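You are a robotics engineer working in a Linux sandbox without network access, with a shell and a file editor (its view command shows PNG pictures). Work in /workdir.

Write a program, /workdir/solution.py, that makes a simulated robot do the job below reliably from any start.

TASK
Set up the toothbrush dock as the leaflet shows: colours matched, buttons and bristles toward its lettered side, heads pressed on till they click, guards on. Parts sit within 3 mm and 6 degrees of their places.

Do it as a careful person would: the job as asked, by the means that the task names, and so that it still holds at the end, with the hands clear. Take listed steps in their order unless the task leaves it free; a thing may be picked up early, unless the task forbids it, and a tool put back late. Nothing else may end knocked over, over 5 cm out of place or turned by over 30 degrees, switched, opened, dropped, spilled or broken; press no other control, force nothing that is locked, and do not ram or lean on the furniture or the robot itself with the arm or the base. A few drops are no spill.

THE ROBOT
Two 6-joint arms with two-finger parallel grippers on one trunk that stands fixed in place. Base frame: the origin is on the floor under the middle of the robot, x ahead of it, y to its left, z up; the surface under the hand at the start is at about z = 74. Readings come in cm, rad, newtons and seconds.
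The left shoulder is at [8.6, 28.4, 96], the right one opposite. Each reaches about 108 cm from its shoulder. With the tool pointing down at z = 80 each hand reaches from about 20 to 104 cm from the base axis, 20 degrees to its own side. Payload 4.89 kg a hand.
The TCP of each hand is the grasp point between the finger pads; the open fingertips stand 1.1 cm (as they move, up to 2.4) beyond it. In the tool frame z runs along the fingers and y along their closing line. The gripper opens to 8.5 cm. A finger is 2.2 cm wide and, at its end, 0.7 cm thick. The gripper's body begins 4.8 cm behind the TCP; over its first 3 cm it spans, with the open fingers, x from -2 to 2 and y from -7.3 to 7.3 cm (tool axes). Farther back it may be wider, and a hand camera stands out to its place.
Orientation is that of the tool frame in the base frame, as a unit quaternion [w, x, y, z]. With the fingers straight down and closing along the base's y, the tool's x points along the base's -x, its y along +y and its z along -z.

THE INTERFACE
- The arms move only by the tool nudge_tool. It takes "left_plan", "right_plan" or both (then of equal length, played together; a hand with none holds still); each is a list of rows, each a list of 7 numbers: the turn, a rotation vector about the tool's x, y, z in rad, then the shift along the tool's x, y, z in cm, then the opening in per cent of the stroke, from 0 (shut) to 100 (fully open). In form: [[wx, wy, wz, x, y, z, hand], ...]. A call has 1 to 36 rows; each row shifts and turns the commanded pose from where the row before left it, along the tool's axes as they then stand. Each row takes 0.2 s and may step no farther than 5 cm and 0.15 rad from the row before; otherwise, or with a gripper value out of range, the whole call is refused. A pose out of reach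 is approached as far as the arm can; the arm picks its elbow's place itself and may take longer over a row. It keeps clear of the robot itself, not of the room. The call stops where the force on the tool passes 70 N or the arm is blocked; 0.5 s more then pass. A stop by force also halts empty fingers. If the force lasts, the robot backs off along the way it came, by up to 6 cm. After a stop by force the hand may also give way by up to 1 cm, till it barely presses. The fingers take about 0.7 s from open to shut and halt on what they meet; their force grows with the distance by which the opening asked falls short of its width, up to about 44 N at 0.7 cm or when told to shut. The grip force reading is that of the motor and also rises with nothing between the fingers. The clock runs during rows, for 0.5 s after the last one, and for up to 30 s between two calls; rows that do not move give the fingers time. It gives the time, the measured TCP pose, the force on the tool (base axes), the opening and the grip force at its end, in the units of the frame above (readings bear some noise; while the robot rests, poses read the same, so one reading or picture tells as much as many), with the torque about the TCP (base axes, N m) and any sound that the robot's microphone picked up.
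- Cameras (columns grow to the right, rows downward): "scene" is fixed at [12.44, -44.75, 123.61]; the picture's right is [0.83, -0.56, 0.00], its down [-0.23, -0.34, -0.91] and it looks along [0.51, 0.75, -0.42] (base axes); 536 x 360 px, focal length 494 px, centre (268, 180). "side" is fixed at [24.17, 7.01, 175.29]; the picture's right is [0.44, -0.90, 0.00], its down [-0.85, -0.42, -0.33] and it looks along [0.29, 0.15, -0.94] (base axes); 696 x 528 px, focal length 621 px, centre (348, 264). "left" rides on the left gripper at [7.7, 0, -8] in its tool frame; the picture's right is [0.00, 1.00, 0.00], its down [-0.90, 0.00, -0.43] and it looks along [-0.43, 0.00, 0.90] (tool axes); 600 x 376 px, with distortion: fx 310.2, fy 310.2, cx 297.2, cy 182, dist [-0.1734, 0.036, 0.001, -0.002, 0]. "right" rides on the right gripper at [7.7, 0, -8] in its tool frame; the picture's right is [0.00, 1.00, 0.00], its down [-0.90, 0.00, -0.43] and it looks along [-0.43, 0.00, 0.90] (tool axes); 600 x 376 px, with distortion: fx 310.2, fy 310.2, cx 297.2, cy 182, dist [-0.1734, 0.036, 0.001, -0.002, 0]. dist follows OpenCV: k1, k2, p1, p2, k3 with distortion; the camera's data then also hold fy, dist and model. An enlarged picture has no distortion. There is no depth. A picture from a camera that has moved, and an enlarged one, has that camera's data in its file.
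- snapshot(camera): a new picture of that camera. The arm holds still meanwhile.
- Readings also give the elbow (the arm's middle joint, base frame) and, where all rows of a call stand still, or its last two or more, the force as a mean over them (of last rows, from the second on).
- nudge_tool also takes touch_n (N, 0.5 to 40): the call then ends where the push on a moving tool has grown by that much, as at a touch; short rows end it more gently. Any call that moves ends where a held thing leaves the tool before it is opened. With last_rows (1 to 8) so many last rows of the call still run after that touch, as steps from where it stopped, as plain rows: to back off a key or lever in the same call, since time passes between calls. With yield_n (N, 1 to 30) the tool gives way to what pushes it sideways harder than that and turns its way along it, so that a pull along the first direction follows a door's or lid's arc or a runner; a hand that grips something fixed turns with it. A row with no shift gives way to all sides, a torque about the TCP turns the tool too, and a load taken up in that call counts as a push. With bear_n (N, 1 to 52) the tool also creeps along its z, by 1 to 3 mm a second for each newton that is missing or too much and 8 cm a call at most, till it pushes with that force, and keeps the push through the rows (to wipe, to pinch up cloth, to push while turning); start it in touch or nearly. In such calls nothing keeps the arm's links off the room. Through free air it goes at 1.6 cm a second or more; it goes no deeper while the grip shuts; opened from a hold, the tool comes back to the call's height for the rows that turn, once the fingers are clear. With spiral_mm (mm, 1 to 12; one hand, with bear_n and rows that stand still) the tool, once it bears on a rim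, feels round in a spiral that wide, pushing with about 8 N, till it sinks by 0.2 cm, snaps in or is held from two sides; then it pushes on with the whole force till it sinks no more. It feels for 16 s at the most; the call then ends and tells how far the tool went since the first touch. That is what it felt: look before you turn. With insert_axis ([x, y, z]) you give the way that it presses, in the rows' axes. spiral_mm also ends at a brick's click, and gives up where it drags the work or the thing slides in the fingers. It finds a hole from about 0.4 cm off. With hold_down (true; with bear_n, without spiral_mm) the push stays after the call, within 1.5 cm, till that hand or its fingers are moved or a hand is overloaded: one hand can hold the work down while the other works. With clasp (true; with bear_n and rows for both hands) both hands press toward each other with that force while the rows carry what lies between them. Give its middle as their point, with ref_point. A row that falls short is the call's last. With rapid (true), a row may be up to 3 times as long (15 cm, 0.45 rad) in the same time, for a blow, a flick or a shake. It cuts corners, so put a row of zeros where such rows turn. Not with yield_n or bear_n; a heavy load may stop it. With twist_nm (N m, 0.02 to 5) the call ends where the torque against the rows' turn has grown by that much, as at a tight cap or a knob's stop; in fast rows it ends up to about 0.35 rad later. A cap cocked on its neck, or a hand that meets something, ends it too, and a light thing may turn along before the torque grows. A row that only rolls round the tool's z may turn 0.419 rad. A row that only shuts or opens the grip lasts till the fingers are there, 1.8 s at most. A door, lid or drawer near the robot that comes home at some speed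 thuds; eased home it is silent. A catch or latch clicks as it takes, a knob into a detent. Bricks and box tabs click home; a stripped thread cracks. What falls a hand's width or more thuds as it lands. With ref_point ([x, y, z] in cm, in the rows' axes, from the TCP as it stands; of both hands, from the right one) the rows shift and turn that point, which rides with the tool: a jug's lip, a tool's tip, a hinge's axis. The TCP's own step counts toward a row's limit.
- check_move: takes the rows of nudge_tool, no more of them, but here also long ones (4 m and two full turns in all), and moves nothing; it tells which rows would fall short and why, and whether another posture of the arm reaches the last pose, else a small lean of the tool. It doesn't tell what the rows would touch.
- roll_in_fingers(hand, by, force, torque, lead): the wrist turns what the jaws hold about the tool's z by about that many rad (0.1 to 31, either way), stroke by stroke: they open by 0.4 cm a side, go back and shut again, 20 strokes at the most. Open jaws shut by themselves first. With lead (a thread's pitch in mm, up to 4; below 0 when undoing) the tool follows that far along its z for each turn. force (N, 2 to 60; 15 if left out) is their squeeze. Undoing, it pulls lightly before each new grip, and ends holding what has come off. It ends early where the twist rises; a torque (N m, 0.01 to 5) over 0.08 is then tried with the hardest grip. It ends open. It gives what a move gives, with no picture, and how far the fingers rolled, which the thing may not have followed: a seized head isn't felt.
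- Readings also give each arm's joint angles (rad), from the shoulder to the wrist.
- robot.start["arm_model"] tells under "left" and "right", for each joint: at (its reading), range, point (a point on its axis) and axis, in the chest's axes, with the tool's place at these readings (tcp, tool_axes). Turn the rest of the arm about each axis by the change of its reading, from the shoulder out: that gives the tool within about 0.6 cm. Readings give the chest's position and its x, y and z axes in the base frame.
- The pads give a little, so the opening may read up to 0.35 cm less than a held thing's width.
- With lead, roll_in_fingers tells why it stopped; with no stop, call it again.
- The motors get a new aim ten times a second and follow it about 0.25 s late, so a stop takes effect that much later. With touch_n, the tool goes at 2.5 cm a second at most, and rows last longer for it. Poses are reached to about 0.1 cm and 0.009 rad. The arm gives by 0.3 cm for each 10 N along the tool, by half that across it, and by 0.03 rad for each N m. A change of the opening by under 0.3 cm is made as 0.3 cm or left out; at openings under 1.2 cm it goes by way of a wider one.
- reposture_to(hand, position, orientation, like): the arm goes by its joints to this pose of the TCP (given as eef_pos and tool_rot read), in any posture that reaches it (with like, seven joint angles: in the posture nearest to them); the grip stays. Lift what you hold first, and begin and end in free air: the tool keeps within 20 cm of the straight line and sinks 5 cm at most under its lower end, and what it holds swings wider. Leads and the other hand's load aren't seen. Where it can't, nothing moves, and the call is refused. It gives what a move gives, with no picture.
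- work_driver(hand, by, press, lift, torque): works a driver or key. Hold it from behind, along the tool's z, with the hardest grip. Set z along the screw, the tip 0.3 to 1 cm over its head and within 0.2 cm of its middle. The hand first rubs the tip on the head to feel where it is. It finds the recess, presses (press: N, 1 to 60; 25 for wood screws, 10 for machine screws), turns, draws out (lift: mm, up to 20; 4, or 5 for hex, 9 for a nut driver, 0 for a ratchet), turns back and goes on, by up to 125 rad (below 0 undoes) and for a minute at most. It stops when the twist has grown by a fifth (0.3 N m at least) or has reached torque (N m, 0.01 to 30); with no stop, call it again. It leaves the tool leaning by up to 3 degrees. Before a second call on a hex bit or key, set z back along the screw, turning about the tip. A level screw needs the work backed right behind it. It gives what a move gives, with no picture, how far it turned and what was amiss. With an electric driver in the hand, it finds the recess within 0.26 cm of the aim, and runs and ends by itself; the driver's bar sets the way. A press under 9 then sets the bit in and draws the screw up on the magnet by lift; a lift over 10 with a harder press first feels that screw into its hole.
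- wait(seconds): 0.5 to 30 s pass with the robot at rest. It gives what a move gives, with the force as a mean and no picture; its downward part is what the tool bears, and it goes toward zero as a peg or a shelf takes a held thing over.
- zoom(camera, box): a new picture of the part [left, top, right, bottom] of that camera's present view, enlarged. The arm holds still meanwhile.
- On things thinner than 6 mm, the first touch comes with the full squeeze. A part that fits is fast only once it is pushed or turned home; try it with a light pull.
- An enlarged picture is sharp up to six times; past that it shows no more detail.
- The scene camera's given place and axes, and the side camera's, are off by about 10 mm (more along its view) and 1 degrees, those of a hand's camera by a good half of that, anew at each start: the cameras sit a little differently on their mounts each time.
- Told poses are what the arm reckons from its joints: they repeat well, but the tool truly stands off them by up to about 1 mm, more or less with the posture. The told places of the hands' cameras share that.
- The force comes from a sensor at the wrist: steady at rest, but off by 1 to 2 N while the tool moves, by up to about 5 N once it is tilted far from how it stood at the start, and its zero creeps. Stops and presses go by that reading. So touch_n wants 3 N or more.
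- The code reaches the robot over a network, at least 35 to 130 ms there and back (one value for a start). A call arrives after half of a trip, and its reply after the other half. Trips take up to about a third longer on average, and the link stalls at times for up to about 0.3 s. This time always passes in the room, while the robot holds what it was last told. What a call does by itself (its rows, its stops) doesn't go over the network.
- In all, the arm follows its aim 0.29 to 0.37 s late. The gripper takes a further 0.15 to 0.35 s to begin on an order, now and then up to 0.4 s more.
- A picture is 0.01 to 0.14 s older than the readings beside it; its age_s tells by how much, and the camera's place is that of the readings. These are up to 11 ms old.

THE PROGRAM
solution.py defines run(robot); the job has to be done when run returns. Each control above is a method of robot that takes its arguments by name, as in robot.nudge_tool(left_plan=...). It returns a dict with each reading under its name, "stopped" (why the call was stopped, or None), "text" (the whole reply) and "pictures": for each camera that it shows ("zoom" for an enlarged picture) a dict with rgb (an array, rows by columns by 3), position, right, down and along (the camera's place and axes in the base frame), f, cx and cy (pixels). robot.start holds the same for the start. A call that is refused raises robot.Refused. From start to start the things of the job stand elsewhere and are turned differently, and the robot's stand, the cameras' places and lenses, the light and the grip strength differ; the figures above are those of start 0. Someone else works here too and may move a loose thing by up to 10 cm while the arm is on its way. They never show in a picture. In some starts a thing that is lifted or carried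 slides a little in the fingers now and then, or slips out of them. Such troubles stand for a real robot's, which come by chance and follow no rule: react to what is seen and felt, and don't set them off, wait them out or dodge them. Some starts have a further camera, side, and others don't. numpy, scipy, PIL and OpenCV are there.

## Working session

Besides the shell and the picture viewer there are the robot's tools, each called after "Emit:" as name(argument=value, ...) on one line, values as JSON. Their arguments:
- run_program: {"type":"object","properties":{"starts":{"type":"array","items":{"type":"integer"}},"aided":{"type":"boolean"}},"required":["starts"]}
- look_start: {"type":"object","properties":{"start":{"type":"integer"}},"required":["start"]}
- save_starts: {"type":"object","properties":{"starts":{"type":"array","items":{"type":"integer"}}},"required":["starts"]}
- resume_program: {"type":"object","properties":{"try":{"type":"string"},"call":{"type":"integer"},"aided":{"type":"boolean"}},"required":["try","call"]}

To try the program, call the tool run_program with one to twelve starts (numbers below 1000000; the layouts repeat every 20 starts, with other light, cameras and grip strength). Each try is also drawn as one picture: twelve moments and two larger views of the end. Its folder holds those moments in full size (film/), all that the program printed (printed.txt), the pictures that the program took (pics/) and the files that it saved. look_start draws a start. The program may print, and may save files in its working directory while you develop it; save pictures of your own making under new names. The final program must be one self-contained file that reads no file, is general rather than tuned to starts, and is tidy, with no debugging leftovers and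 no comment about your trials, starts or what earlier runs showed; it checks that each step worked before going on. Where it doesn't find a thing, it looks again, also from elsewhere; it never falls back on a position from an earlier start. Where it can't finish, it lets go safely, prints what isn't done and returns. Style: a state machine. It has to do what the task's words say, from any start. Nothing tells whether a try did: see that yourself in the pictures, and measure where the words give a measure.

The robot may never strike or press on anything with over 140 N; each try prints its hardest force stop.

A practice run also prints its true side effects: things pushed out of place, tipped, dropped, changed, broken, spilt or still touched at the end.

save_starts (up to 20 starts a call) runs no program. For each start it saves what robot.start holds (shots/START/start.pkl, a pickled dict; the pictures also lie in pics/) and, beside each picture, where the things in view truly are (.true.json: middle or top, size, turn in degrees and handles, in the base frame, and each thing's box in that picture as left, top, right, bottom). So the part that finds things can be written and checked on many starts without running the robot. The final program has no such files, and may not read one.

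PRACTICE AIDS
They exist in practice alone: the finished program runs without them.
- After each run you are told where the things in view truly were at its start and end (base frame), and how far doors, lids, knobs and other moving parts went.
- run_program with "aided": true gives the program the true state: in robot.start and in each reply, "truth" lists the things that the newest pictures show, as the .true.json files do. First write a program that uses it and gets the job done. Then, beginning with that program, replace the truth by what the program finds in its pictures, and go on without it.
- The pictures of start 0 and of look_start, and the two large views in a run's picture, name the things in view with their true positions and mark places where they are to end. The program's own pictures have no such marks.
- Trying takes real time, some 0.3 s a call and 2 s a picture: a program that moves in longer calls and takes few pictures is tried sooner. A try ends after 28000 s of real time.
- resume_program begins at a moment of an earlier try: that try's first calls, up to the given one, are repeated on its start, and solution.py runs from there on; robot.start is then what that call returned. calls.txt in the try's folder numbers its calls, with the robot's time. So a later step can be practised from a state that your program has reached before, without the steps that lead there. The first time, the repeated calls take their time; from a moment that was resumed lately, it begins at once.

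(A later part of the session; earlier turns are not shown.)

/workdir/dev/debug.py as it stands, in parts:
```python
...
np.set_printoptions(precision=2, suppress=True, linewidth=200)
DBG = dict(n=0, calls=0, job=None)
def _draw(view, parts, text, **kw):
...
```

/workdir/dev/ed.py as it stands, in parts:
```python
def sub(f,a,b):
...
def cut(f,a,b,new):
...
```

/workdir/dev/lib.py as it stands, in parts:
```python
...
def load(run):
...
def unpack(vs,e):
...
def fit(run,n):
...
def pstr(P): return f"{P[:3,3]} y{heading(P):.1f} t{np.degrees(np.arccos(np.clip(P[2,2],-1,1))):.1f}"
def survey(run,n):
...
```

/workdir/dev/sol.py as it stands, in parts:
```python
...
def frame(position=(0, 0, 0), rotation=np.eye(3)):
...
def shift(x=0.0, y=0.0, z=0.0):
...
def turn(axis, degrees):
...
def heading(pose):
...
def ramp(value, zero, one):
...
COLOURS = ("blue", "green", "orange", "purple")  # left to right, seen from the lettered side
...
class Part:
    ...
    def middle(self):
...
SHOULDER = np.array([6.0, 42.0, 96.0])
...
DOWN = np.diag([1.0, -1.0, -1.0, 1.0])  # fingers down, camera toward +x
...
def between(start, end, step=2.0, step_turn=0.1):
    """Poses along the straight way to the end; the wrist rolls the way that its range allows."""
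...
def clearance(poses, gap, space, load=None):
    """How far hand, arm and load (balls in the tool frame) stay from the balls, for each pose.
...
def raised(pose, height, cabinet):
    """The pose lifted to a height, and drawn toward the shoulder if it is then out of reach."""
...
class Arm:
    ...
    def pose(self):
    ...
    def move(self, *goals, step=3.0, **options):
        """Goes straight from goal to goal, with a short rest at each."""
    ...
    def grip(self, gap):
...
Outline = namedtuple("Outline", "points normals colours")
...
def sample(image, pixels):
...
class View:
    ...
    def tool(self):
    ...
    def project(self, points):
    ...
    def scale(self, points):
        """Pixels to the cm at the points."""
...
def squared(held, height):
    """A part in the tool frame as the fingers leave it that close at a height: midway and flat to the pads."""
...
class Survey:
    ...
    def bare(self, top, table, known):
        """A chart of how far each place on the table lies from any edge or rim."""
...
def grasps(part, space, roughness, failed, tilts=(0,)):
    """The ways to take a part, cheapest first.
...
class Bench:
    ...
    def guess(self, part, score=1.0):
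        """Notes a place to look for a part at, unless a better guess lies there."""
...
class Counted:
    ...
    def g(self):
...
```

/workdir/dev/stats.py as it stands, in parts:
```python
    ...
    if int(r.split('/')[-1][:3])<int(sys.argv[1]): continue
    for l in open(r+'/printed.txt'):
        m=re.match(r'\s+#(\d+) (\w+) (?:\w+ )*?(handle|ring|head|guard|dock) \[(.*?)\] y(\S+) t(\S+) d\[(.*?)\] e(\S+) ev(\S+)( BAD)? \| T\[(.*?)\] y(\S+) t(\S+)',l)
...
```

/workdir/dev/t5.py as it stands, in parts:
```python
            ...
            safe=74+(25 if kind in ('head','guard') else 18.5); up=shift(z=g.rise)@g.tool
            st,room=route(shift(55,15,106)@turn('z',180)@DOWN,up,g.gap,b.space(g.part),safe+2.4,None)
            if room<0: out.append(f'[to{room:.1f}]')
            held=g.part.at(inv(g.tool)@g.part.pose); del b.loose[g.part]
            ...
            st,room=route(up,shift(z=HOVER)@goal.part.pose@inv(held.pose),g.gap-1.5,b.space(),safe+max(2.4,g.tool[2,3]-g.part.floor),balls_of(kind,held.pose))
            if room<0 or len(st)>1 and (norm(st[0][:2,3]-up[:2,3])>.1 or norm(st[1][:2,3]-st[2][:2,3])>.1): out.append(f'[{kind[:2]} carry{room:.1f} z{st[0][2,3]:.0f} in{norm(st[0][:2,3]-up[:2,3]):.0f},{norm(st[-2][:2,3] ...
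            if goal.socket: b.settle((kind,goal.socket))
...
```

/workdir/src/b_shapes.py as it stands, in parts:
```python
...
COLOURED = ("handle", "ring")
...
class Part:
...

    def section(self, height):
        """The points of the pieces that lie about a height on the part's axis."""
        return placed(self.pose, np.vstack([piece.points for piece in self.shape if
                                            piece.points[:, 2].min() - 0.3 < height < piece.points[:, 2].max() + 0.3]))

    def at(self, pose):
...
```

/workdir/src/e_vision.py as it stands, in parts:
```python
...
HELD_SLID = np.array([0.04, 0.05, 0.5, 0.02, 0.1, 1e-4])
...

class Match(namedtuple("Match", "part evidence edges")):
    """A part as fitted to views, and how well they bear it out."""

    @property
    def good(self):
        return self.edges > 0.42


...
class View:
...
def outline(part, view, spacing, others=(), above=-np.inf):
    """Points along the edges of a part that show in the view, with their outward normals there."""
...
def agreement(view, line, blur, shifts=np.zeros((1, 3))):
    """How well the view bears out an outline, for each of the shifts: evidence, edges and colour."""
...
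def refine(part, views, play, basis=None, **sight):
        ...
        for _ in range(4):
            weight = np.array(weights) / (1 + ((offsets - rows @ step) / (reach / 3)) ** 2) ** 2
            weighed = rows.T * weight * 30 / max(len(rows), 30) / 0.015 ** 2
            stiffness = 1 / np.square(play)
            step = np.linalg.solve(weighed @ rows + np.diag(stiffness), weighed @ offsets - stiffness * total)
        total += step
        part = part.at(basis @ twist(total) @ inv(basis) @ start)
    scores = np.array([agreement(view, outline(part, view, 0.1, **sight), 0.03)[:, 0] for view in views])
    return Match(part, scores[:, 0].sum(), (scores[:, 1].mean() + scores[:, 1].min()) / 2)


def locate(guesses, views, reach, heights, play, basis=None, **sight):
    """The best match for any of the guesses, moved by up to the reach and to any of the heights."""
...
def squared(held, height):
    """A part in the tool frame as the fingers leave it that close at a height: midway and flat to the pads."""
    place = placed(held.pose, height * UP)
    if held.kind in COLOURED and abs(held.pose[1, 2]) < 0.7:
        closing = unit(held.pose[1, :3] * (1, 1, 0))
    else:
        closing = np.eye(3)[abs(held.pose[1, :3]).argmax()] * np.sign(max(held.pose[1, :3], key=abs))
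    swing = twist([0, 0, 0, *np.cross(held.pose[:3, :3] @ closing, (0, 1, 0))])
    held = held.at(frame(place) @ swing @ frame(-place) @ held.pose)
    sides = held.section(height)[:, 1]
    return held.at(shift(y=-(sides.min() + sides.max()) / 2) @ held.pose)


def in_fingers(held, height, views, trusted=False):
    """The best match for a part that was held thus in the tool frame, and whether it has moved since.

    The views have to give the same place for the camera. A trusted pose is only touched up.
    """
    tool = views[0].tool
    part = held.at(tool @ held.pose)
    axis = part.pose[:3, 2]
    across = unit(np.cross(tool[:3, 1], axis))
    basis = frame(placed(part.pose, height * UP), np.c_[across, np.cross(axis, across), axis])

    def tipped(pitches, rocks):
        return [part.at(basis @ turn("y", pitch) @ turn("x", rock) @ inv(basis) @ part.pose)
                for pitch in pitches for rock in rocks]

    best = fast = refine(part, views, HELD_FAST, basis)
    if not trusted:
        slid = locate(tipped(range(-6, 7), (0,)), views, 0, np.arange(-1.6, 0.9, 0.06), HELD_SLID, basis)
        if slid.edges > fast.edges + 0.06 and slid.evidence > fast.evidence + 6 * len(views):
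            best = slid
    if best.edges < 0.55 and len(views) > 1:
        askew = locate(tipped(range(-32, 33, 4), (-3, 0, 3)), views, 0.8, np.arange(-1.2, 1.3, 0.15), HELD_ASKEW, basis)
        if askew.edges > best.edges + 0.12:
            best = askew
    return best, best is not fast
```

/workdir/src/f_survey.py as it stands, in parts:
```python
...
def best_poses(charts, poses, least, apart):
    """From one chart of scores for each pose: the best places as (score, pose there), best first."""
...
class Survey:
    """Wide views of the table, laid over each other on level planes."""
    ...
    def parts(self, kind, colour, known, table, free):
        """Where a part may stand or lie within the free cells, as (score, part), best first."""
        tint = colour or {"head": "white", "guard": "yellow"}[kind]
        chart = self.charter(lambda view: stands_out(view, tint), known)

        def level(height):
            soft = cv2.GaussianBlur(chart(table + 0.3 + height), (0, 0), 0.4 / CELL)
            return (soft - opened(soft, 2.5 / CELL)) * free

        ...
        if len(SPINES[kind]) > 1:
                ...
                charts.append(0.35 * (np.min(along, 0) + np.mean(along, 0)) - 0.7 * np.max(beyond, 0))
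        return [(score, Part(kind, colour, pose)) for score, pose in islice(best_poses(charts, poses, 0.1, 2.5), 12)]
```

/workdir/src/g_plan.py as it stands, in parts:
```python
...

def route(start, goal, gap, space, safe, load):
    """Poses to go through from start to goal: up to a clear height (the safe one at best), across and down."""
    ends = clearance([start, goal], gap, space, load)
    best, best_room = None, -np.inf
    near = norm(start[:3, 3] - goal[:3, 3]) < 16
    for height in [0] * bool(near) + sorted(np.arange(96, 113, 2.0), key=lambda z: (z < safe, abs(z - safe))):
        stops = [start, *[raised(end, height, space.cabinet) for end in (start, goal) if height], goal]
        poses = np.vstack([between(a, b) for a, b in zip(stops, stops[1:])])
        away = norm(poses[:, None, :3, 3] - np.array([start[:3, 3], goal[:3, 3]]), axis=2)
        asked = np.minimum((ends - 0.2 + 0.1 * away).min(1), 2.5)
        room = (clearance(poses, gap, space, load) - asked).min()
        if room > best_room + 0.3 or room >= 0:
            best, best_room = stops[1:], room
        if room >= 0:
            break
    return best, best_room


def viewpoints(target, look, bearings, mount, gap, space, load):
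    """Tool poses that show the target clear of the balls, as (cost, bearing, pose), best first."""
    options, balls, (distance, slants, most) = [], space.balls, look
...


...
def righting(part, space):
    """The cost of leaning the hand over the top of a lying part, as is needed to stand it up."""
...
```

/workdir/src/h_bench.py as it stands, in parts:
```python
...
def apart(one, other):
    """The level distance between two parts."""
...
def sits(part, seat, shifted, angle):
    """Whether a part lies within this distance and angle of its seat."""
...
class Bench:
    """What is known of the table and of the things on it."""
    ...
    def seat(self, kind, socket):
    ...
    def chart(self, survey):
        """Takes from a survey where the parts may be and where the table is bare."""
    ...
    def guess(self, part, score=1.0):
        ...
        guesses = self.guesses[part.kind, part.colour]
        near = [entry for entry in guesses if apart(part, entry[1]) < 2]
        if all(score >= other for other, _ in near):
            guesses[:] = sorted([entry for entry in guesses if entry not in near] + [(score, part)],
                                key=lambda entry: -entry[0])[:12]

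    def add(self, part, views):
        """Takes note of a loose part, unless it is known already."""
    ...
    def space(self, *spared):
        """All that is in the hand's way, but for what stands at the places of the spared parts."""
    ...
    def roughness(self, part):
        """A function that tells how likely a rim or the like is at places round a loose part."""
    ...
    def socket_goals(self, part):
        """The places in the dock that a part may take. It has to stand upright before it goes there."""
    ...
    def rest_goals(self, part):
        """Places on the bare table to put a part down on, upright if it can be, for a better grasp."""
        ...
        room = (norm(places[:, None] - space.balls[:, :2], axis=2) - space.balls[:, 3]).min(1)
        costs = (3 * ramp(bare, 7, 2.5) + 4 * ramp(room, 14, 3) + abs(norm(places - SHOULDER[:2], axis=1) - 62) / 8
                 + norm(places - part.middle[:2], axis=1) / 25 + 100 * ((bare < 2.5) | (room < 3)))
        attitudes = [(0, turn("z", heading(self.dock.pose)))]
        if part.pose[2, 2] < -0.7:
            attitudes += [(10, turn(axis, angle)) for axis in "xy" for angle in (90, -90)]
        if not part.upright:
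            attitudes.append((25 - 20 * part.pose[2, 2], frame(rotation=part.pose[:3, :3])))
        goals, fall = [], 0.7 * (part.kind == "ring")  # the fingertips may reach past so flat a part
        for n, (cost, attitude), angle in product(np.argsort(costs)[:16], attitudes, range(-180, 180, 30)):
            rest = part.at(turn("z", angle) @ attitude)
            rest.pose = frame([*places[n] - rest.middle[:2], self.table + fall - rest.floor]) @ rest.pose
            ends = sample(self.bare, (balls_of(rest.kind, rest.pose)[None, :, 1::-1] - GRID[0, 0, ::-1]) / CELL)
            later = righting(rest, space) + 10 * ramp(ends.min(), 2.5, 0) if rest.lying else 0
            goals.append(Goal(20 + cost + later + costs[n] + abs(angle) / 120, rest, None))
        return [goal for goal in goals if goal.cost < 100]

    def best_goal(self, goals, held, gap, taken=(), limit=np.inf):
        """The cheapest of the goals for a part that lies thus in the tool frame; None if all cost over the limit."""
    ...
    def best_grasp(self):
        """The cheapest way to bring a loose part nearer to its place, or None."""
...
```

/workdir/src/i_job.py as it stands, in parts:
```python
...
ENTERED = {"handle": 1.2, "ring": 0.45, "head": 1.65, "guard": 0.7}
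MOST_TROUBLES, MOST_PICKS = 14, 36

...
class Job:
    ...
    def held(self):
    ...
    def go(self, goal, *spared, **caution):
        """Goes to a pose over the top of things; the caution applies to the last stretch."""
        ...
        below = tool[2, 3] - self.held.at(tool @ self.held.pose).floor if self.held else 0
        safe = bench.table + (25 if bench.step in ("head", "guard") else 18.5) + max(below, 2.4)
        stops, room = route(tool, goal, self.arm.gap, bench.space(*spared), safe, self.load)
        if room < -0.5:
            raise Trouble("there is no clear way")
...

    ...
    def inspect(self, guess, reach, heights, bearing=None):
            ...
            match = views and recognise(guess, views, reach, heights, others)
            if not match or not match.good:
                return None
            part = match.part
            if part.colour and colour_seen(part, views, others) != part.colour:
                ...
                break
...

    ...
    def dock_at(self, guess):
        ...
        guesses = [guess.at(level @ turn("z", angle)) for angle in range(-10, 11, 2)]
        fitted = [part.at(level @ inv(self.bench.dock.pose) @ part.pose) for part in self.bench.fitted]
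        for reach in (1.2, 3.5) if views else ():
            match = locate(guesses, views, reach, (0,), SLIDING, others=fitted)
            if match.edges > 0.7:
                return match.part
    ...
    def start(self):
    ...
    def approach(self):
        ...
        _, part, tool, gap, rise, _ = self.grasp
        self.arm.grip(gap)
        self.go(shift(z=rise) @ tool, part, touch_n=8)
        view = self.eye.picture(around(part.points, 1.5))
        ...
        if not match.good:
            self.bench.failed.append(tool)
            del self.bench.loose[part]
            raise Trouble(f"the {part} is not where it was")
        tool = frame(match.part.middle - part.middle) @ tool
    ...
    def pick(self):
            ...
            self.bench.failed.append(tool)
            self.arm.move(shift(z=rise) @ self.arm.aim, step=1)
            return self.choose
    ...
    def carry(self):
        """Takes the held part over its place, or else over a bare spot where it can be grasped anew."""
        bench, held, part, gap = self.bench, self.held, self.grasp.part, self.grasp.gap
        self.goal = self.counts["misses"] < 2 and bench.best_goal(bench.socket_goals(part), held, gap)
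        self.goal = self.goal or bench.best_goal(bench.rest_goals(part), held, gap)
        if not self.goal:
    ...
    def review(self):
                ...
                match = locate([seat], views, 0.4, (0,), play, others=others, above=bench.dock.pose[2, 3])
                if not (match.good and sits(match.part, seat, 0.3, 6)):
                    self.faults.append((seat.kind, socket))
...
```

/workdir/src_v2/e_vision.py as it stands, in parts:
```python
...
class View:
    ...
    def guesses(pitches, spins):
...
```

```bash
cd /workdir && python3 - <<'E'
exec(open('dev/ed.py').read())
sub('src/e_vision.py','''class Match(namedtuple("Match", "part evidence edges")):''','''class Match(namedtuple("Match", "part evidence edges colours")):''')
sub('src/e_vision.py','''    return Match(part, scores[:, 0].sum(), (scores[:, 1].mean() + scores[:, 1].min()) / 2)''','''    evidences, edges, colours = scores.T
    return Match(part, evidences.sum(), (edges.mean() + edges.min()) / 2, colours.mean())''')
sub('src/f_survey.py','''        return [(score, Part(kind, colour, pose)) for score, pose in islice(best_poses(charts, poses, 0.1, 2.5), 12)]''','''        found = list(islice(best_poses(charts, poses, 0.1, 2.5), 12))
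        if len(poses) > 1:  # what seems to stand may lie instead
            found += [(0.7 * score, pose) for score, pose in islice(best_poses(charts[1:], poses[1:], 0.1, 2.5), 6)]
        return [(score, Part(kind, colour, pose)) for score, pose in found]''')
sub('src/f_survey.py','''as (score, part), best first."""
        tint''','''as (score, part)."""
        tint''')
sub('src/h_bench.py','''if apart(part, entry[1]) < 2]''','''if apart(part, entry[1]) < 2 and part.lying == entry[1].lying]''')
E
cat dev/ed.py; cat > /tmp/x.py <<'E'
exec(open('/workdir/dev/lib.py').read())
for r,n in [('020_start12',n) for n in (1,4,11,12,13,14)]+[('019_start1',4),('019_start2',6),('019_start6',5)]:
    s,b=survey(r,n); b.chart(s); print(n,[(round(float(c),2),*p.middle[:2].round().astype(int).tolist(),'L' if p.lying else 'U') for c,p in b.guesses['head',None]][:9])
E
python3 /tmp/x.py | tr -d "'"
```

```text
def sub(f,a,b):
    f='/workdir/'+f; s=open(f).read(); assert s.count(a)==1,(f,a,s.count(a)); open(f,'w').write(s.replace(a,b))
def cut(f,a,b,new):
    f='/workdir/'+f; s=open(f).read(); i=s.index(a); j=s.index(b,i) if b else len(s); open(f,'w').write(s[:i]+new+s[j:])
1 [(0.55, 68, -18, U), (0.53, 65, -2, U), (0.48, 67, -13, U), (0.34, 72, 39, L), (0.32, 84, 35, U), (0.31, 92, 18, U), (0.3, 69, 36, L), (0.3, 80, 31, L), (0.29, 84, 15, U)]
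4 [(0.51, 66, -7, U), (0.44, 71, 56, L), (0.43, 62, -16, L), (0.36, 68, 37, L), (0.35, 71, 40, L), (0.33, 65, -18, L), (0.33, 43, 11, U), (0.3, 69, 49, L), (0.3, 71, 45, L)]
11 [(0.48, 33, 69, U), (0.43, 63, 5, U), (0.41, 70, 55, L), (0.38, 60, 5, U), (0.38, 63, -2, U), (0.36, 71, 40, L), (0.32, 69, 58, L), (0.31, 69, 49, L), (0.3, 69, 37, L)]
12 [(0.44, 61, 4, L), (0.41, 68, 37, L), (0.39, 71, 39, L), (0.37, 71, 55, L), (0.36, 69, 49, L), (0.35, 69, 43, L), (0.3, 66, 37, U), (0.3, 69, 53, L), (0.29, 71, 46, L)]
13 [(0.43, 61, 4, L), (0.41, 71, 56, L), (0.37, 68, 36, L), (0.34, 71, 40, L), (0.31, 70, 49, L), (0.31, 68, 41, U), (0.29, 71, 46, L), (0.28, 69, 43, L), (0.28, 68, 47, U)]
14 [(0.47, 34, 69, U), (0.39, 60, 5, U), (0.38, 70, 55, L), (0.38, 63, 5, U), (0.37, 63, -4, U), (0.35, 71, 40, L), (0.35, 63, -1, U), (0.31, 69, 58, L), (0.3, 69, 37, L)]
4 [(0.64, 63, -24, U), (0.59, 64, -18, U), (0.5, 65, -8, U), (0.4, 66, 50, L), (0.35, 64, 32, L), (0.31, 65, 52, L), (0.31, 65, 48, U), (0.28, 66, 45, L), (0.26, 66, 41, L)]
6 [(0.51, 73, -2, U), (0.51, 71, -18, U), (0.47, 72, -7, U), (0.42, 72, -12, U), (0.39, 76, 56, L), (0.38, 76, 40, L), (0.37, 74, 37, L), (0.35, 74, 49, L), (0.35, 76, 46, L)]
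5 [(0.36, 61, 51, L), (0.35, 54, -10, L), (0.35, 59, 53, L), (0.34, 61, 34, L), (0.3, 60, 43, U), (0.29, 58, 37, U), (0.27, 58, 31, L), (0.27, 58, 47, U), (0.26, 60, 39, U)]
```

```bash
cd /workdir && python3 - <<'E'
exec(open('dev/ed.py').read())
sub('src/f_survey.py','(0.7 * score, pose)','(0.9 * score, pose)')
sub('src/h_bench.py','key=lambda entry: -entry[0])[:12]','key=lambda entry: -entry[0])[:16]')
E
cat >> dev/lib.py <<'E'
def state(run,call):
    f=[f for f in sorted(glob.glob(f'/workdir/runs/{run}*/s0*.pkl')) if int(f[-8:-4])<=call][-1]; return pickle.load(open(f,'rb'))
def bench_at(run,n,call):
    st=state(run,call); vs,e,_=pickle.load(open(glob.glob(f'/workdir/runs/{run}*/survey{n}.pkl')[0],'rb')); eye,views=unpack(vs,e)
    b=Bench(); b.done,b.tried,b.dock,b.table=set(st['done']),set(st['tried']),Part(*st['dock']),st['table']; b.stands=[Part(*s) for s in st['stands']]; b.cabinet=b.dock.pose[0,3]+21
    b.chart(Survey(views)); return b
E
cat > /tmp/x.py <<'E'
exec(open('/workdir/dev/lib.py').read())
b=bench_at('020_start12',12,771); print([(round(float(c),2),*p.middle[:2].round().astype(int).tolist(),'L' if p.lying else 'U') for c,p in b.guesses['head',None]])
d=fit('020_start12',114); b.add(d['part'],d['views']); g=b.best_grasp(); print(g.cost,pstr(g.tool@DOWN),g.height,g.rise)
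sp=b.space(g.part)
print([round(float(clearance(shift(z=h)@g.tool,g.gap,sp)[0]),1) for h in range(0,34,2)])
print([round(float(clearance(shift(z=h)@g.tool,g.gap,sp._replace(balls=b.leaflet))[0]),1) for h in range(0,34,2)])
for q in grasps(g.part,sp,b.roughness(g.part),[])[::12][:14]: print(round(q.cost,1),pstr(q.tool@DOWN),q.height,min(round(float(clearance(shift(z=h)@q.tool,q.gap,sp)[0]),1) for h in range(0,26,2)))
E
python3 /tmp/x.py | tr -d "'"
```

```text
[(0.45, 61, 4, L), (0.25, 72, 45, L), (0.25, 72, 39, L), (0.23, 91, 41, U), (0.23, 58, 4, U), (0.22, 72, 55, L), (0.22, 80, 21, U), (0.21, 72, 51, L), (0.2, 43, 14, U), (0.19, 68, 35, L), (0.18, 89, 39, U), (0.18, 65, -19, U)]
64.4749888014468 [59.021  4.087 76.708] y-169.6 t5.0 1.3 5
[1.2, 1.4, 1.4, 1.5, 1.7, 1.5, 1.5, 1.5, 2.1, 3.3, 4.4, 5.4, 6.3, 7.2, 8.5, 9.9, 11.4]
[22.0, 22.7, 22.9, 23.3, 23.8, 24.4, 25.2, 25.9, 26.6, 27.4, 28.1, 28.8, 29.6, 30.3, 31.0, 31.8, 32.5]
10.0 [59.021  4.087 76.708] y-169.6 t5.0 1.3 1.2
12.9 [59.021  4.087 76.708] y10.4 t5.0 1.3 1.3
14.3 [64.536  4.71  76.775] y10.4 t10.0 6.5 0.2
16.2 [58.493  3.99  76.847] y-169.6 t30.0 1.3 1.6
```

```bash
cd /workdir && python3 - <<'E'
exec(open('dev/ed.py').read())
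# round sections
sub('src/e_vision.py','''    if held.kind in COLOURED and abs(held.pose[1, 2]) < 0.7:''','''    if held.round_at(height) and abs(held.pose[1, 2]) < 0.7:''')
sub('src/b_shapes.py','''    def section(self, height):''','''    def round_at(self, height):
        return self.kind in COLOURED or self.kind == "head" and height < 5

    def section(self, height):''')
sub('src/e_vision.py','''        slid = locate(tipped(range(-6, 7), (0,)), views, 0, np.arange(-1.6, 0.9, 0.06), HELD_SLID, basis)''','''        slides = np.arange(-4.5 if held.kind == "handle" else -1.8, 0.9, 0.06)
        slid = locate(tipped(range(-6, 7), (0,)), views, 0, slides, HELD_SLID, basis)''')
# route
cut('src/g_plan.py','def route(','def viewpoints(','''def route(start, goal, gap, space, safe, load):
    """Poses to go through from start to goal, or None: up to a clear height (the safe one at best), across and down."""
    ends = clearance([start, goal], gap, space, load)
    best, best_spare = None, -np.inf
    near = norm(start[:3, 3] - goal[:3, 3]) < 16
    for height in [0] * bool(near) + sorted(np.arange(96, 113, 2.0), key=lambda z: (z < safe, abs(z - safe))):
        stops = [start, *[raised(end, height, space.cabinet) for end in (start, goal) if height], goal]
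        poses = np.vstack([between(a, b) for a, b in zip(stops, stops[1:])])
        away = norm(poses[:, None, :3, 3] - np.array([start[:3, 3], goal[:3, 3]]), axis=2)
        wished = np.minimum((ends - 0.2 + 0.1 * away).min(1), 2.5)
        room = clearance(poses, gap, space, load)
        spare = (room - wished).min()
        if spare >= 0:
            return stops[1:]
        if spare > best_spare + 0.3 and (room > np.minimum(wished - 0.5, 0.4)).all():
            best, best_spare = stops[1:], spare
    return best


''')
sub('src/i_job.py','''        stops, room = route(tool, goal, self.arm.gap, bench.space(*spared), safe, self.load)
        if room < -0.5:''','''        stops = route(tool, goal, self.arm.gap, bench.space(*spared), safe, self.load)
        if not stops:''')
sub('src/i_job.py','''else 18.5) +''','''else 21) +''')
# rest goals
sub('src/h_bench.py','''        attitudes = [(0, turn("z", heading(self.dock.pose)))]
        if part.pose[2, 2] < -0.7:
            attitudes += [(10, turn(axis, angle)) for axis in "xy" for angle in (90, -90)]
        if not part.upright:
            attitudes.append((25 - 20 * part.pose[2, 2], frame(rotation=part.pose[:3, :3])))
        goals, fall = [], 0.7 * (part.kind == "ring")  # the fingertips may reach past so flat a part
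        for n, (cost, attitude), angle in product(np.argsort(costs)[:16], attitudes, range(-180, 180, 30)):
            rest = part.at(turn("z", angle) @ attitude)
            rest.pose''','''        attitudes = [(0, turn("z", heading(self.dock.pose)))]
        if part.pose[2, 2] < -0.7:
            attitudes += [(10, turn(axis, angle)) for axis in "xy" for angle in (90, -90)]
        attitudes.append((25 - 20 * part.pose[2, 2], frame(rotation=part.pose[:3, :3])))
        goals = []
        for n, (cost, attitude), angle in product(np.argsort(costs)[:16], attitudes, range(-180, 180, 30)):
            rest = part.at(turn("z", angle) @ attitude)
            fall = 0.7 if part.kind == "ring" else 0.3 * rest.lying  # the fingertips may reach past it
            rest.pose''')
sub('src/h_bench.py','''later = righting(rest, space) + 10''','''later = min(righting(rest, space), 30) + 10''')
sub('src/h_bench.py','''        return [goal for goal in goals if goal.cost < 100]''','''        return goals''')
sub('src/h_bench.py','''        costs = (3 * ramp(bare, 7, 2.5) + 4 * ramp(room, 14, 3) + abs(norm(places - SHOULDER[:2], axis=1) - 62) / 8
                 + norm(places - part.middle[:2], axis=1) / 25 + 100 * ((bare < 2.5) | (room < 3)))''','''        costs = (3 * ramp(bare, 7, 2.5) + 4 * ramp(room, 14, 3) + abs(norm(places - SHOULDER[:2], axis=1) - 62) / 8
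                 + norm(places - part.middle[:2], axis=1) / 25)
        spots = [n for n in np.argsort(costs) if bare[n] > 2.5 and room[n] > 3][:16]''')
sub('src/h_bench.py','product(np.argsort(costs)[:16], attitudes,','product(spots, attitudes,')
sub('src/i_job.py','''        bench, held, part, gap = self.bench, self.held, self.grasp.part, self.grasp.gap
        self.goal = self.counts["misses"] < 2 and bench.best_goal(bench.socket_goals(part), held, gap)
        self.goal = self.goal or bench.best_goal(bench.rest_goals(part), held, gap)''','''        bench, held, (_, part, tool, gap, _, _) = self.bench, self.held, self.grasp
        self.goal = self.counts["misses"] < 2 and bench.best_goal(bench.socket_goals(part), held, gap)
        self.goal = self.goal or bench.best_goal(bench.rest_goals(held.at(tool @ held.pose)), held, gap)''')
# failed grasps
sub('src/i_job.py','''        self.arm.grip(gap)
        self.go(shift(z=rise) @ tool, part, touch_n=8)''','''        self.bench.failed.append(tool)  # till the part is held
        self.arm.grip(gap)
        self.go(shift(z=rise) @ tool, part, touch_n=8)''')
sub('src/i_job.py','''            self.bench.failed.append(tool)
            del self.bench.loose[part]
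            raise''','''            del self.bench.loose[part]
            raise''')
sub('src/i_job.py','''            self.bench.failed.append(tool)
            self.arm.move(shift(z=rise) @ self.arm.aim, step=1)''','''            self.arm.move(shift(z=rise) @ self.arm.aim, step=1)''')
sub('src/i_job.py','''            self.bench.failed.append(tool)
            self.arm.grip(gap)''','''            self.arm.grip(gap)''')
sub('src/i_job.py','''        del self.bench.loose[part]
        self.arm.move(shift(z=3)''','''        del self.bench.loose[part], self.bench.failed[-1]
        self.arm.move(shift(z=3)''')
# acceptance
sub('src/i_job.py','''            if not match or not match.good:
                return None
            part = match.part''','''            if not match or not match.good or match.colours < 0.6:
                return None
            part = match.part''')
sub('src/i_job.py','''        fitted = [part.at(level @ inv(self.bench.dock.pose) @ part.pose) for part in self.bench.fitted]''','''        fitted = [self.bench.seat(*place) for place in self.bench.done | self.bench.tried]
        fitted = [part.at(level @ inv(self.bench.dock.pose) @ part.pose) for part in fitted]''')
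sub('src/i_job.py','match.edges > 0.7:','match.edges > 0.63:')
sub('src/i_job.py','''if not (match.good and sits(match.part, seat, 0.3, 6)):''','''if match.edges < 0.3 or match.colours < 0.5 or not sits(match.part, seat, 0.3, 6):''')
sub('src/i_job.py','MOST_TROUBLES, MOST_PICKS = 14, 36','MOST_TROUBLES, MOST_PICKS = 18, 44')
E
cat > dev/t16.py <<'E'
exec(open('/workdir/dev/lib.py').read())
import re,collections
S=collections.defaultdict(list)
for r in sorted(sum([glob.glob(f'/workdir/runs/{a}*') for a in sys.argv[1:]],[])):
    name=r.split('/')[-1]
    for l in open(r+'/printed.txt'):
        m=re.match(r'\s+#(\d+) (recognise|review) (?:\w+ )*?(handle|ring|head|guard) .* e(\S+) ev(\S+)( BAD)? \| T\[(.*?)\]',l)
        if not m or float(m[4])<.42: continue
        d=fit(name,int(m[1])); p=d['part']; kw=dict(others=d['others'])
        if m[2]=='review': kw['above']=d['extra'][4]
        elif p.kind=='handle' and p.upright: kw['above']=p.floor+2.5
        c=np.mean([agreement(v,outline(p,v,.1,**kw),.03)[2,0] for v in d['views']])
        S[m[2],p.kind,bool(p.lying)].append((round(float(c),2),float(m[4]),round(norm(np.array(m[7].split(),float)),1),name[1:].replace('_start','/')+'#'+m[1]))
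for k,v in S.items(): print(k,len(v),' '.join(f"c{c:.2f},e{e:.2f},T{t}({n})" for c,e,t,n in sorted(v)[:4]))
E
python3 dev/t16.py 019 020
```

```text
('recognise', 'handle', False) 129 c0.63,e0.75,T0.5(19/3#27) c0.69,e0.78,T0.2(19/3#15) c0.70,e0.78,T0.1(19/1#3) c0.73,e0.72,T0.4(19/2#25)
('recognise', 'handle', True) 16 c0.51,e0.54,T0.5(19/2#21) c0.51,e0.65,T0.4(19/2#22) c0.52,e0.42,T2.3(19/3#113) c0.53,e0.44,T2.2(19/3#73)
('recognise', 'ring', False) 105 c0.06,e0.86,T0.2(20/10#63) c0.13,e0.86,T0.1(20/12#64) c0.37,e0.85,T0.1(19/2#91) c0.39,e0.86,T0.1(20/7#60)
('recognise', 'head', False) 44 c0.78,e0.57,T5.4(19/2#110) c0.82,e0.58,T5.4(19/2#117) c0.88,e0.57,T5.3(20/8#71) c0.89,e0.55,T0.1(19/2#112)
('recognise', 'guard', False) 66 c0.55,e0.84,T0.2(20/9#146) c0.58,e0.83,T0.2(20/9#138) c0.62,e0.68,T0.2(19/2#154) c0.62,e0.69,T0.2(19/2#172)
('review', 'handle', False) 28 c0.47,e0.88,T0.1(19/1#144) c0.50,e0.90,T0.1(20/7#105) c0.53,e0.87,T0.0(20/8#125) c0.53,e0.90,T0.1(20/10#127)
('review', 'ring', False) 28 c0.42,e0.80,T0.1(20/10#136) c0.43,e0.67,T0.2(19/1#153) c0.67,e0.71,T0.1(20/8#126) c0.69,e0.76,T0.2(20/7#106)
('review', 'head', False) 28 c0.78,e0.74,T5.8(20/11#171) c0.81,e0.67,T0.1(20/7#111) c0.86,e0.64,T0.2(20/10#133) c0.86,e0.65,T6.0(19/2#194)
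('review', 'guard', False) 28 c0.60,e0.79,T0.1(20/8#136) c0.62,e0.77,T0.1(20/8#140) c0.67,e0.81,T0.2(19/2#191) c0.68,e0.78,T0.2(19/2#195)
('recognise', 'head', True) 29 c0.36,e0.50,T22.3(20/12#109) c0.89,e0.61,T0.1(20/12#117) c0.89,e0.67,T31.6(19/6#127) c0.89,e0.67,T31.6(19/6#128)
```

```bash
cd /workdir && python3 - <<'E'
exec(open('dev/ed.py').read())
sub('src/i_job.py','''            if not match or not match.good or match.colours < 0.6:''','''            if not match or not match.good or guess.kind == "head" and match.colours < 0.62:''')
sub('src/i_job.py','''if match.edges < 0.3 or match.colours < 0.5 or not''','''if match.edges < 0.3 or not''')
exec(open('/workdir/dev/lib.py').read())
ims=[]
for r,n in (('020_start10',63),('020_start12',64),('019_start2',91),('020_start9',146),('020_start7',105)):
    d=fit(r,n); p=d['part']; row=[]
    for v in d['views'][:2]:
        l=outline(p,v,.1,d['others']); l=Outline(*[a[l.colours==(p.colour or 'yellow')] for a in l]); px=v.project(l.points)-l.normals*max(.1*np.median(v.scale(l.points)),2)
        print(r,n,p,[np.percentile(sample(c,px[None]),[15,50,85]).round(2).tolist() for c in v.hsv],{c:round(float(agreement(v,outline(Part(p.kind,'pale '+c,p.pose),v,.2,d['others']),.03)[2,0]),2) for c in COLOURS} if p.colour else '') if v is d['views'][0] else 0
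        row.append(cv2.resize(v.raw[:,:,::-1],(320,200)))
    ims.append(np.vstack(row))
cv2.imwrite('m.png',np.hstack(ims))
E
```

```text
020_start10 63 orange ring [[33.72, 35.05, 35.71], [0.42, 0.43, 0.48], [1.03, 1.05, 1.06]] {'blue': 0.0, 'green': 0.0, 'orange': 1.0, 'purple': 0.0}
020_start12 64 orange ring [[34.11, 35.74, 36.74], [0.5, 0.51, 0.53], [1.03, 1.05, 1.06]] {'blue': 0.0, 'green': 0.0, 'orange': 1.0, 'purple': 0.0}
019_start2 91 orange ring [[31.51, 32.76, 33.25], [0.47, 0.48, 0.51], [1.0, 1.02, 1.03]] {'blue': 0.0, 'green': 0.0, 'orange': 1.0, 'purple': 0.0}
020_start9 146 guard [[41.92, 50.06, 55.34], [0.4, 0.54, 0.72], [0.68, 0.91, 0.99]] 
020_start7 105 blue handle [[216.01, 219.41, 221.84], [0.29, 0.4, 0.46], [0.48, 0.61, 0.67]] {'blue': 0.98, 'green': 0.32, 'orange': 0.32, 'purple': 0.32}
```

View /workdir/m.png

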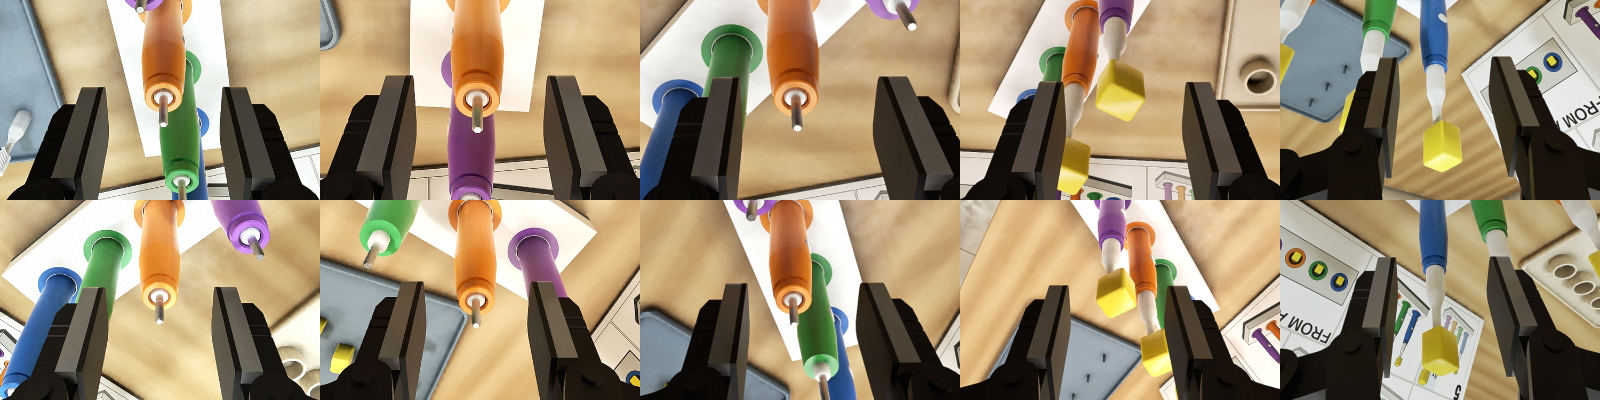

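```bash
cd /workdir && cat > dev/t18.py <<'E'
exec(open('/workdir/dev/lib.py').read())
import re
for r in sorted(sum([glob.glob(f'/workdir/runs/{a}*') for a in sys.argv[1:]],[])):
    name=r.split('/')[-1]
    st=pickle.load(open(sorted(glob.glob(r+'/s0*.pkl'))[0],'rb')); vs,e,_=pickle.load(open(r+'/survey1.pkl','rb')); eye,views=unpack(vs,st['eye'])
    b=Bench(); b.dock,b.table=Part(*st['dock']),st['table']; b.chart(Survey(views))
    print(name[1:],' | '.join(f"{k[0][0]}{(k[1] or '')[:1]} "+','.join(f"{c*100:.0f}" for c,_ in v[:2 if k[1] else 5]) for k,v in b.guesses.items() if k[0]!='handle' or k[1]=='orange'),flush=True)
E
python3 dev/t18.py 018 019 > /tmp/a.txt & python3 dev/t18.py 020 > /tmp/b.txt; wait; cat /tmp/a.txt /tmp/b.txt
```

```text
18_start13 ho 64,19 | rb 54 | rg 66,25 | ro 68,14 | rp 56,23 | h 48,42,41,39,38 | g 73,65,59,52,27
18_start17 ho 59,20 | rb 56,25 | rg 74,24 | ro 65,26 | rp 61,10 | h 61,53,48,45,40 | g 88,87,86,80,18
18_start4 ho 72,16 | rb 46 | rg 67 | ro 64,44 | rp 72,17 | h 48,45,41,34,33 | g 82,81,76,71,28
18_start5 ho 66,17 | rb 68,18 | rg 84,19 | ro 71,23 | rp 60,17 | h 61,54,51,49,42 | g 86,85,85,82,47
19_start1 ho 61,20 | rb 55 | rg 72,15 | ro 75,24 | rp 59,14 | h 62,54,48,42,36 | g 85,84,82,76,14
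19_start2 ho 65,21 | rb 69,26 | rg 82,17 | ro 80,34 | rp 77,13 | h 63,53,49,48,45 | g 89,88,82,81,22
19_start3 ho 66,23 | rb 55,55 | rg 67,15 | ro 67,41 | rp 60,14 | h 56,48,47,44,26 | g 87,87,86,86,17
19_start6 ho 66,17 | rb 59,14 | rg 73,14 | ro 83,28 | rp 63,17 | h 66,65,62,59,50 | g 85,84,80,76,12
20_start10 ho 59,21 | rb 52,15 | rg 69,15 | ro 69,14 | rp 61,13 | h 59,56,47,39,38 | g 79,74,72,61,15
20_start11 ho 65,28 | rb 64,21 | rg 86,20 | ro 68,37 | rp 76,15 | h 68,61,56,55,40 | g 88,86,85,82,52
20_start12 ho 49,20 | rb 54,16 | rg 70,16 | ro 59,29 | rp 56,14 | h 57,55,54,53,36 | g 88,72,72,69,41
20_start7 ho 57,21 | rb 57,15 | rg 76,21 | ro 53,28 | rp 62,14 | h 62,60,60,57,33 | g 90,89,88,86,18
20_start8 ho 63,24 | rb 53 | rg 73,14 | ro 44,41 | rp 62,20 | h 68,60,59,59,40 | g 86,85,85,85,16
20_start9 ho 65,22 | rb 31,17 | rg 74,16 | ro 60,27 | rp 64,11 | h 55,45,45,43,33 | g 86,82,78,78,21
```

```bash
cd /workdir && python3 - <<'E'
exec(open('dev/ed.py').read())
sub('dev/debug.py','DBG = dict(','''_LOG = []
def print(*a):
    with open('log.txt', 'a') as f: f.write(' '.join(map(str, a)) + '\\n')
DBG = dict(''')
sub('dev/s.py',"r+'/printed.txt'","(glob.glob(r+'/log.txt') or [r+'/printed.txt'])[0]")
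sub('dev/stats.py',"r+'/printed.txt'","(glob.glob(r+'/log.txt') or [r+'/printed.txt'])[0]")
sub('dev/t16.py',"r+'/printed.txt'","(glob.glob(r+'/log.txt') or [r+'/printed.txt'])[0]")
s=open('dev/t5.py').read()
s=s.replace("st,room=route(","st=route(").replace("if room<0: out.append(f'[to{room:.1f}]')","if not st: out.append('[NOWAY to]')")
i=s.index("            if room<0 or len(st)"); j=s.index("\n",i)
s=s[:i]+"            if not st: out.append('[NOWAY carry]')"+s[j:]
s=s.replace("else 18.5)","else 21)")
open('dev/t5.py','w').write(s)
E
cat > /tmp/x.py <<'E'
exec(open('/workdir/dev/lib.py').read())
b=bench_at('020_start12',4,527)
d=fit('020_start12',96); b.add(d['part'],fit('020_start12',90)['views']); g=b.best_grasp(); print(g.cost,pstr(g.tool@DOWN),g.height,g.rise)
held=squared(g.part.at(inv(g.tool)@g.part.pose),g.height); print(pstr(DOWN@held.pose)); del b.loose[g.part]; b.held=held
goal=b.best_goal(b.rest_goals(held.at(g.tool@held.pose)),held,g.gap); print(goal.cost,pstr(goal.part.pose))
E
python3 /tmp/x.py; (python3 dev/t5.py no 0 7 9 > /tmp/a.txt 2>&1 & python3 dev/t5.py drop 3 6 10 > /tmp/b.txt 2>&1; wait); cat /tmp/a.txt /tmp/b.txt | cut -c1-200; ./build.sh dev/debug.py dev/inject.py
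```

```text
57.07470600895517 [ 64.618 -13.398  77.187] y-135.5 t0.0 1.3 5
[-1.294 -0.    -1.839] y-75.3 t84.6
51.56733107966683 [63.69  72.554 74.953] y149.2 t84.6
0 ha2/L-5 gu2/L-5 gu2/L-5 23
7 ha2/L-5 he2/L5 he2/L10 gu3/L-5 23
9 ha2/L-5 23
3 ha2/L-5 ha36/L-45>up ri42/L30>up he55>lie he35/L-45>up gu1/L-5 gu62/L-30>lie gu35/L35>up 33
6 ha38/L-45>up ri53>lie ri35/L-55>up he54>lie he35/L-45>up gu37/L-55>up gu5/L20 35
10 ha2/L-5 ha41/L-45>up ri38/L35>up he59>lie he37/L-45>up gu54/L-55>lie gu38/L35>up 37
```

Emit:
run_program(starts=[3,6,14,15], aided=true)

```text
start 3: the program ran to its end; ended at 1729 s after 798 calls; force stops 0; side effects: none; picture: runs/021_start3/film.png
truly, at the start (base frame, cm): toothbrush dock middle [62.3, 19.3, 75.8], turned 33.0 degrees; blue toothbrush handle middle [62.2, 44.7, 82.7], turned -87.0 degrees; blue marker ring middle [50.4, 50.1, 75.0], turned -9.0 degrees; bristle guard middle [56.9, -5.1, 75.7], turned 117.0 degrees; green toothbrush handle middle [61.5, 55.9, 82.7], turned -87.0 degrees; green marker ring middle [62.4, 33.9, 74.4], turned 134.0 degrees; bristle guard middle [50.8, 0.6, 75.7], turned 119.0 degrees; orange toothbrush handle middle [62.5, 39.2, 82.7], turned -87.0 degrees; orange marker ring middle [54.9, 52.3, 75.0], turned -46.0 degrees; bristle guard middle [53.1, -11.3, 75.7], turned -84.0 degrees; purple toothbrush handle middle [61.9, 50.3, 82.7], turned -87.0 degrees; purple marker ring middle [50.6, 41.4, 75.0], turned -163.0 degrees; bristle guard middle [53.0, -6.1, 75.7], turned 142.0 degrees; brush head middle [62.1, -1.4, 78.4], turned -90.0 degrees; brush head middle [62.1, -6.8, 78.4], turned -90.0 degrees; brush head middle [62.1, -12.2, 78.4], turned -90.0 degrees
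truly, at the end (base frame, cm): toothbrush dock middle [62.3, 19.3, 75.8], turned 33.0 degrees; blue toothbrush handle middle [54.7, 14.5, 83.3], turned 32.0 degrees; blue marker ring middle [54.6, 14.5, 89.1], turned 90.0 degrees; bristle guard middle [70.1, 23.9, 96.2], turned -147.0 degrees; green toothbrush handle middle [59.8, 17.7, 83.3], turned 32.0 degrees; green marker ring middle [59.9, 17.6, 89.1], turned -164.0 degrees; bristle guard middle [65.0, 20.5, 96.1], turned -147.0 degrees; orange toothbrush handle middle [64.9, 20.9, 83.3], turned 32.0 degrees; orange marker ring middle [64.9, 20.9, 89.1], turned -74.0 degrees; bristle guard middle [60.0, 17.4, 96.2], turned -147.0 degrees; purple toothbrush handle middle [69.9, 24.2, 83.3], turned 32.0 degrees; purple marker ring middle [69.9, 24.2, 89.1], turned -175.0 degrees; bristle guard middle [55.0, 14.1, 96.1], turned 33.0 degrees; brush head middle [70.0, 24.0, 93.3], turned 32.0 degrees; brush head middle [65.0, 20.7, 93.3], turned 32.0 degrees; brush head middle [54.8, 14.3, 93.3], turned 33.0 degrees

start 6: the program ran to its end; ended at 2270 s after 1088 calls; force stops 0; side effects: brush guard on the floor; picture: runs/021_start6/film.png
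truly, at the start (base frame, cm): toothbrush dock middle [54.5, 18.6, 75.8], turned -155.0 degrees; blue toothbrush handle middle [57.8, 39.7, 82.7], turned -90.0 degrees; blue marker ring middle [53.1, 31.6, 75.0], turned -14.0 degrees; bristle guard middle [45.4, -17.9, 75.7], turned 76.0 degrees; green toothbrush handle middle [57.8, 50.9, 82.7], turned -90.0 degrees; green marker ring middle [53.3, 41.8, 75.0], turned 106.0 degrees; bristle guard middle [60.5, -14.3, 75.7], turned -166.0 degrees; orange toothbrush handle middle [57.8, 34.1, 82.7], turned -90.0 degrees; orange marker ring middle [50.9, 67.1, 74.4], turned 25.0 degrees; bristle guard middle [51.5, -8.0, 75.7], turned -126.0 degrees; purple toothbrush handle middle [57.8, 45.3, 82.7], turned -90.0 degrees; purple marker ring middle [44.5, 38.9, 75.0], turned -34.0 degrees; bristle guard middle [51.5, -19.3, 75.7], turned -91.0 degrees; brush head middle [57.1, -6.4, 78.4], turned -90.0 degrees; brush head middle [57.1, -11.8, 78.4], turned -90.0 degrees; brush head middle [57.1, -17.2, 78.4], turned -90.0 degrees
truly, at the end (base frame, cm): toothbrush dock middle [54.5, 18.6, 75.8], turned -155.0 degrees; blue toothbrush handle middle [62.6, 22.4, 83.3], turned -156.0 degrees; blue marker ring middle [62.6, 22.5, 89.1], turned 57.0 degrees; bristle guard middle [-7.1, -66.3, 1.1], turned -147.0 degrees; green toothbrush handle middle [57.2, 19.9, 83.3], turned -156.0 degrees; green marker ring middle [57.2, 19.8, 89.1], turned 100.0 degrees; bristle guard middle [62.5, 22.7, 96.2], turned -156.0 degrees; orange toothbrush handle middle [51.7, 17.4, 83.3], turned -156.0 degrees; orange marker ring middle [51.7, 17.4, 89.1], turned -10.0 degrees; bristle guard middle [57.1, 20.2, 96.1], turned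 -156.0 degrees; purple toothbrush handle middle [46.3, 14.9, 83.3], turned -156.0 degrees; purple marker ring middle [46.3, 14.9, 89.1], turned -55.0 degrees; bristle guard middle [51.6, 17.8, 96.2], turned -156.0 degrees; brush head middle [46.2, 15.1, 93.3], turned -156.0 degrees; brush head middle [51.6, 17.6, 93.3], turned -156.0 degrees; brush head middle [57.1, 20.0, 93.3], turned -155.0 degrees

start 14: the program ran to its end; ended at 2028 s after 855 calls; force stops 0; side effects: none; picture: runs/021_start14/film.png
truly, at the start (base frame, cm): toothbrush dock middle [55.6, 18.7, 75.8], turned -166.0 degrees; blue toothbrush handle middle [57.8, 39.7, 82.7], turned -90.0 degrees; blue marker ring middle [52.3, 32.4, 75.0], turned 17.0 degrees; bristle guard middle [52.1, -19.2, 75.7], turned 84.0 degrees; green toothbrush handle middle [57.8, 50.9, 82.7], turned -90.0 degrees; green marker ring middle [45.8, 44.9, 75.0], turned 122.0 degrees; bristle guard middle [45.1, -17.5, 75.7], turned -113.0 degrees; orange toothbrush handle middle [57.8, 34.1, 82.7], turned -90.0 degrees; orange marker ring middle [48.4, 57.8, 74.4], turned -28.0 degrees; bristle guard middle [52.1, -25.0, 75.7], turned -49.0 degrees; purple toothbrush handle middle [57.8, 45.3, 82.7], turned -90.0 degrees; purple marker ring middle [52.2, 42.5, 75.0], turned -93.0 degrees; bristle guard middle [48.0, -7.9, 75.7], turned 38.0 degrees; brush head middle [57.1, -6.4, 78.4], turned -90.0 degrees; brush head middle [57.1, -11.8, 78.4], turned -90.0 degrees; brush head middle [57.1, -17.2, 78.4], turned -90.0 degrees
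truly, at the end (base frame, cm): toothbrush dock middle [55.6, 18.7, 75.8], turned -166.0 degrees; blue toothbrush handle middle [64.3, 20.8, 83.3], turned -167.0 degrees; blue marker ring middle [64.3, 20.8, 89.1], turned 91.0 degrees; bristle guard middle [52.5, 18.4, 96.2], turned 14.0 degrees; green toothbrush handle middle [58.5, 19.4, 83.3], turned -168.0 degrees; green marker ring middle [45.8, 45.0, 75.0], turned 110.0 degrees; bristle guard middle [58.3, 19.8, 96.2], turned -167.0 degrees; orange toothbrush handle middle [52.7, 18.0, 83.3], turned -167.0 degrees; orange marker ring middle [52.7, 18.0, 89.1], turned -120.0 degrees; bristle guard middle [64.2, 21.2, 96.2], turned -166.0 degrees; purple toothbrush handle middle [46.8, 16.6, 83.3], turned -168.0 degrees; purple marker ring middle [46.8, 16.6, 89.1], turned -125.0 degrees; bristle guard middle [46.7, 17.0, 96.2], turned 14.0 degrees; brush head middle [52.6, 18.2, 93.3], turned -166.0 degrees; brush head middle [46.7, 16.8, 93.3], turned -167.0 degrees; brush head middle [64.2, 21.0, 93.3], turned -167.0 degrees

start 15: the program ran to its end; ended at 5184 s after 1720 calls; force stops 0; side effects: none; picture: runs/021_start15/film.png
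truly, at the start (base frame, cm): toothbrush dock middle [64.9, 9.8, 75.8], turned -178.0 degrees; blue toothbrush handle middle [67.8, 39.7, 82.7], turned -90.0 degrees; blue marker ring middle [54.4, 34.5, 75.0], turned -113.0 degrees; bristle guard middle [59.9, -13.4, 75.7], turned 130.0 degrees; green toothbrush handle middle [67.8, 50.9, 82.7], turned -90.0 degrees; green marker ring middle [64.1, 38.7, 75.0], turned 179.0 degrees; bristle guard middle [60.5, -18.3, 75.7], turned 59.0 degrees; orange toothbrush handle middle [67.8, 34.1, 82.7], turned -90.0 degrees; orange marker ring middle [56.1, 60.4, 74.4], turned 60.0 degrees; bristle guard middle [64.2, -13.1, 75.7], turned -24.0 degrees; purple toothbrush handle middle [67.8, 45.3, 82.7], turned -90.0 degrees; purple marker ring middle [51.7, 40.2, 74.4], turned 37.0 degrees; bristle guard middle [60.9, -22.9, 75.7], turned 11.0 degrees; brush head middle [70.1, -7.1, 78.4], turned -100.0 degrees; brush head middle [69.2, -12.4, 78.4], turned -100.0 degrees; brush head middle [68.3, -17.7, 78.4], turned -100.0 degrees
truly, at the end (base frame, cm): toothbrush dock middle [64.9, 9.8, 75.8], turned -178.0 degrees; blue toothbrush handle middle [73.9, 10.2, 83.3], turned -178.0 degrees; blue marker ring middle [73.9, 10.2, 89.1], turned -126.0 degrees; bristle guard middle [59.9, -13.4, 75.7], turned 130.0 degrees; green toothbrush handle middle [67.9, 10.0, 83.3], turned -178.0 degrees; green marker ring middle [67.9, 10.0, 89.1], turned 136.0 degrees; bristle guard middle [60.5, -18.3, 75.7], turned 59.0 degrees; orange toothbrush handle middle [61.9, 9.7, 83.3], turned -178.0 degrees; orange marker ring middle [60.8, 28.1, 74.4], turned 32.0 degrees; bristle guard middle [64.2, -13.1, 75.7], turned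 -24.0 degrees; purple toothbrush handle middle [55.9, 9.5, 83.3], turned -179.0 degrees; purple marker ring middle [55.9, 9.5, 89.1], turned 9.0 degrees; bristle guard middle [60.9, -22.9, 75.7], turned 11.0 degrees; brush head middle [59.1, 6.1, 78.3], turned 0.0 degrees; brush head middle [55.8, 9.7, 93.3], turned -178.0 degrees; brush head middle [73.8, 10.4, 93.3], turned -178.0 degrees
```

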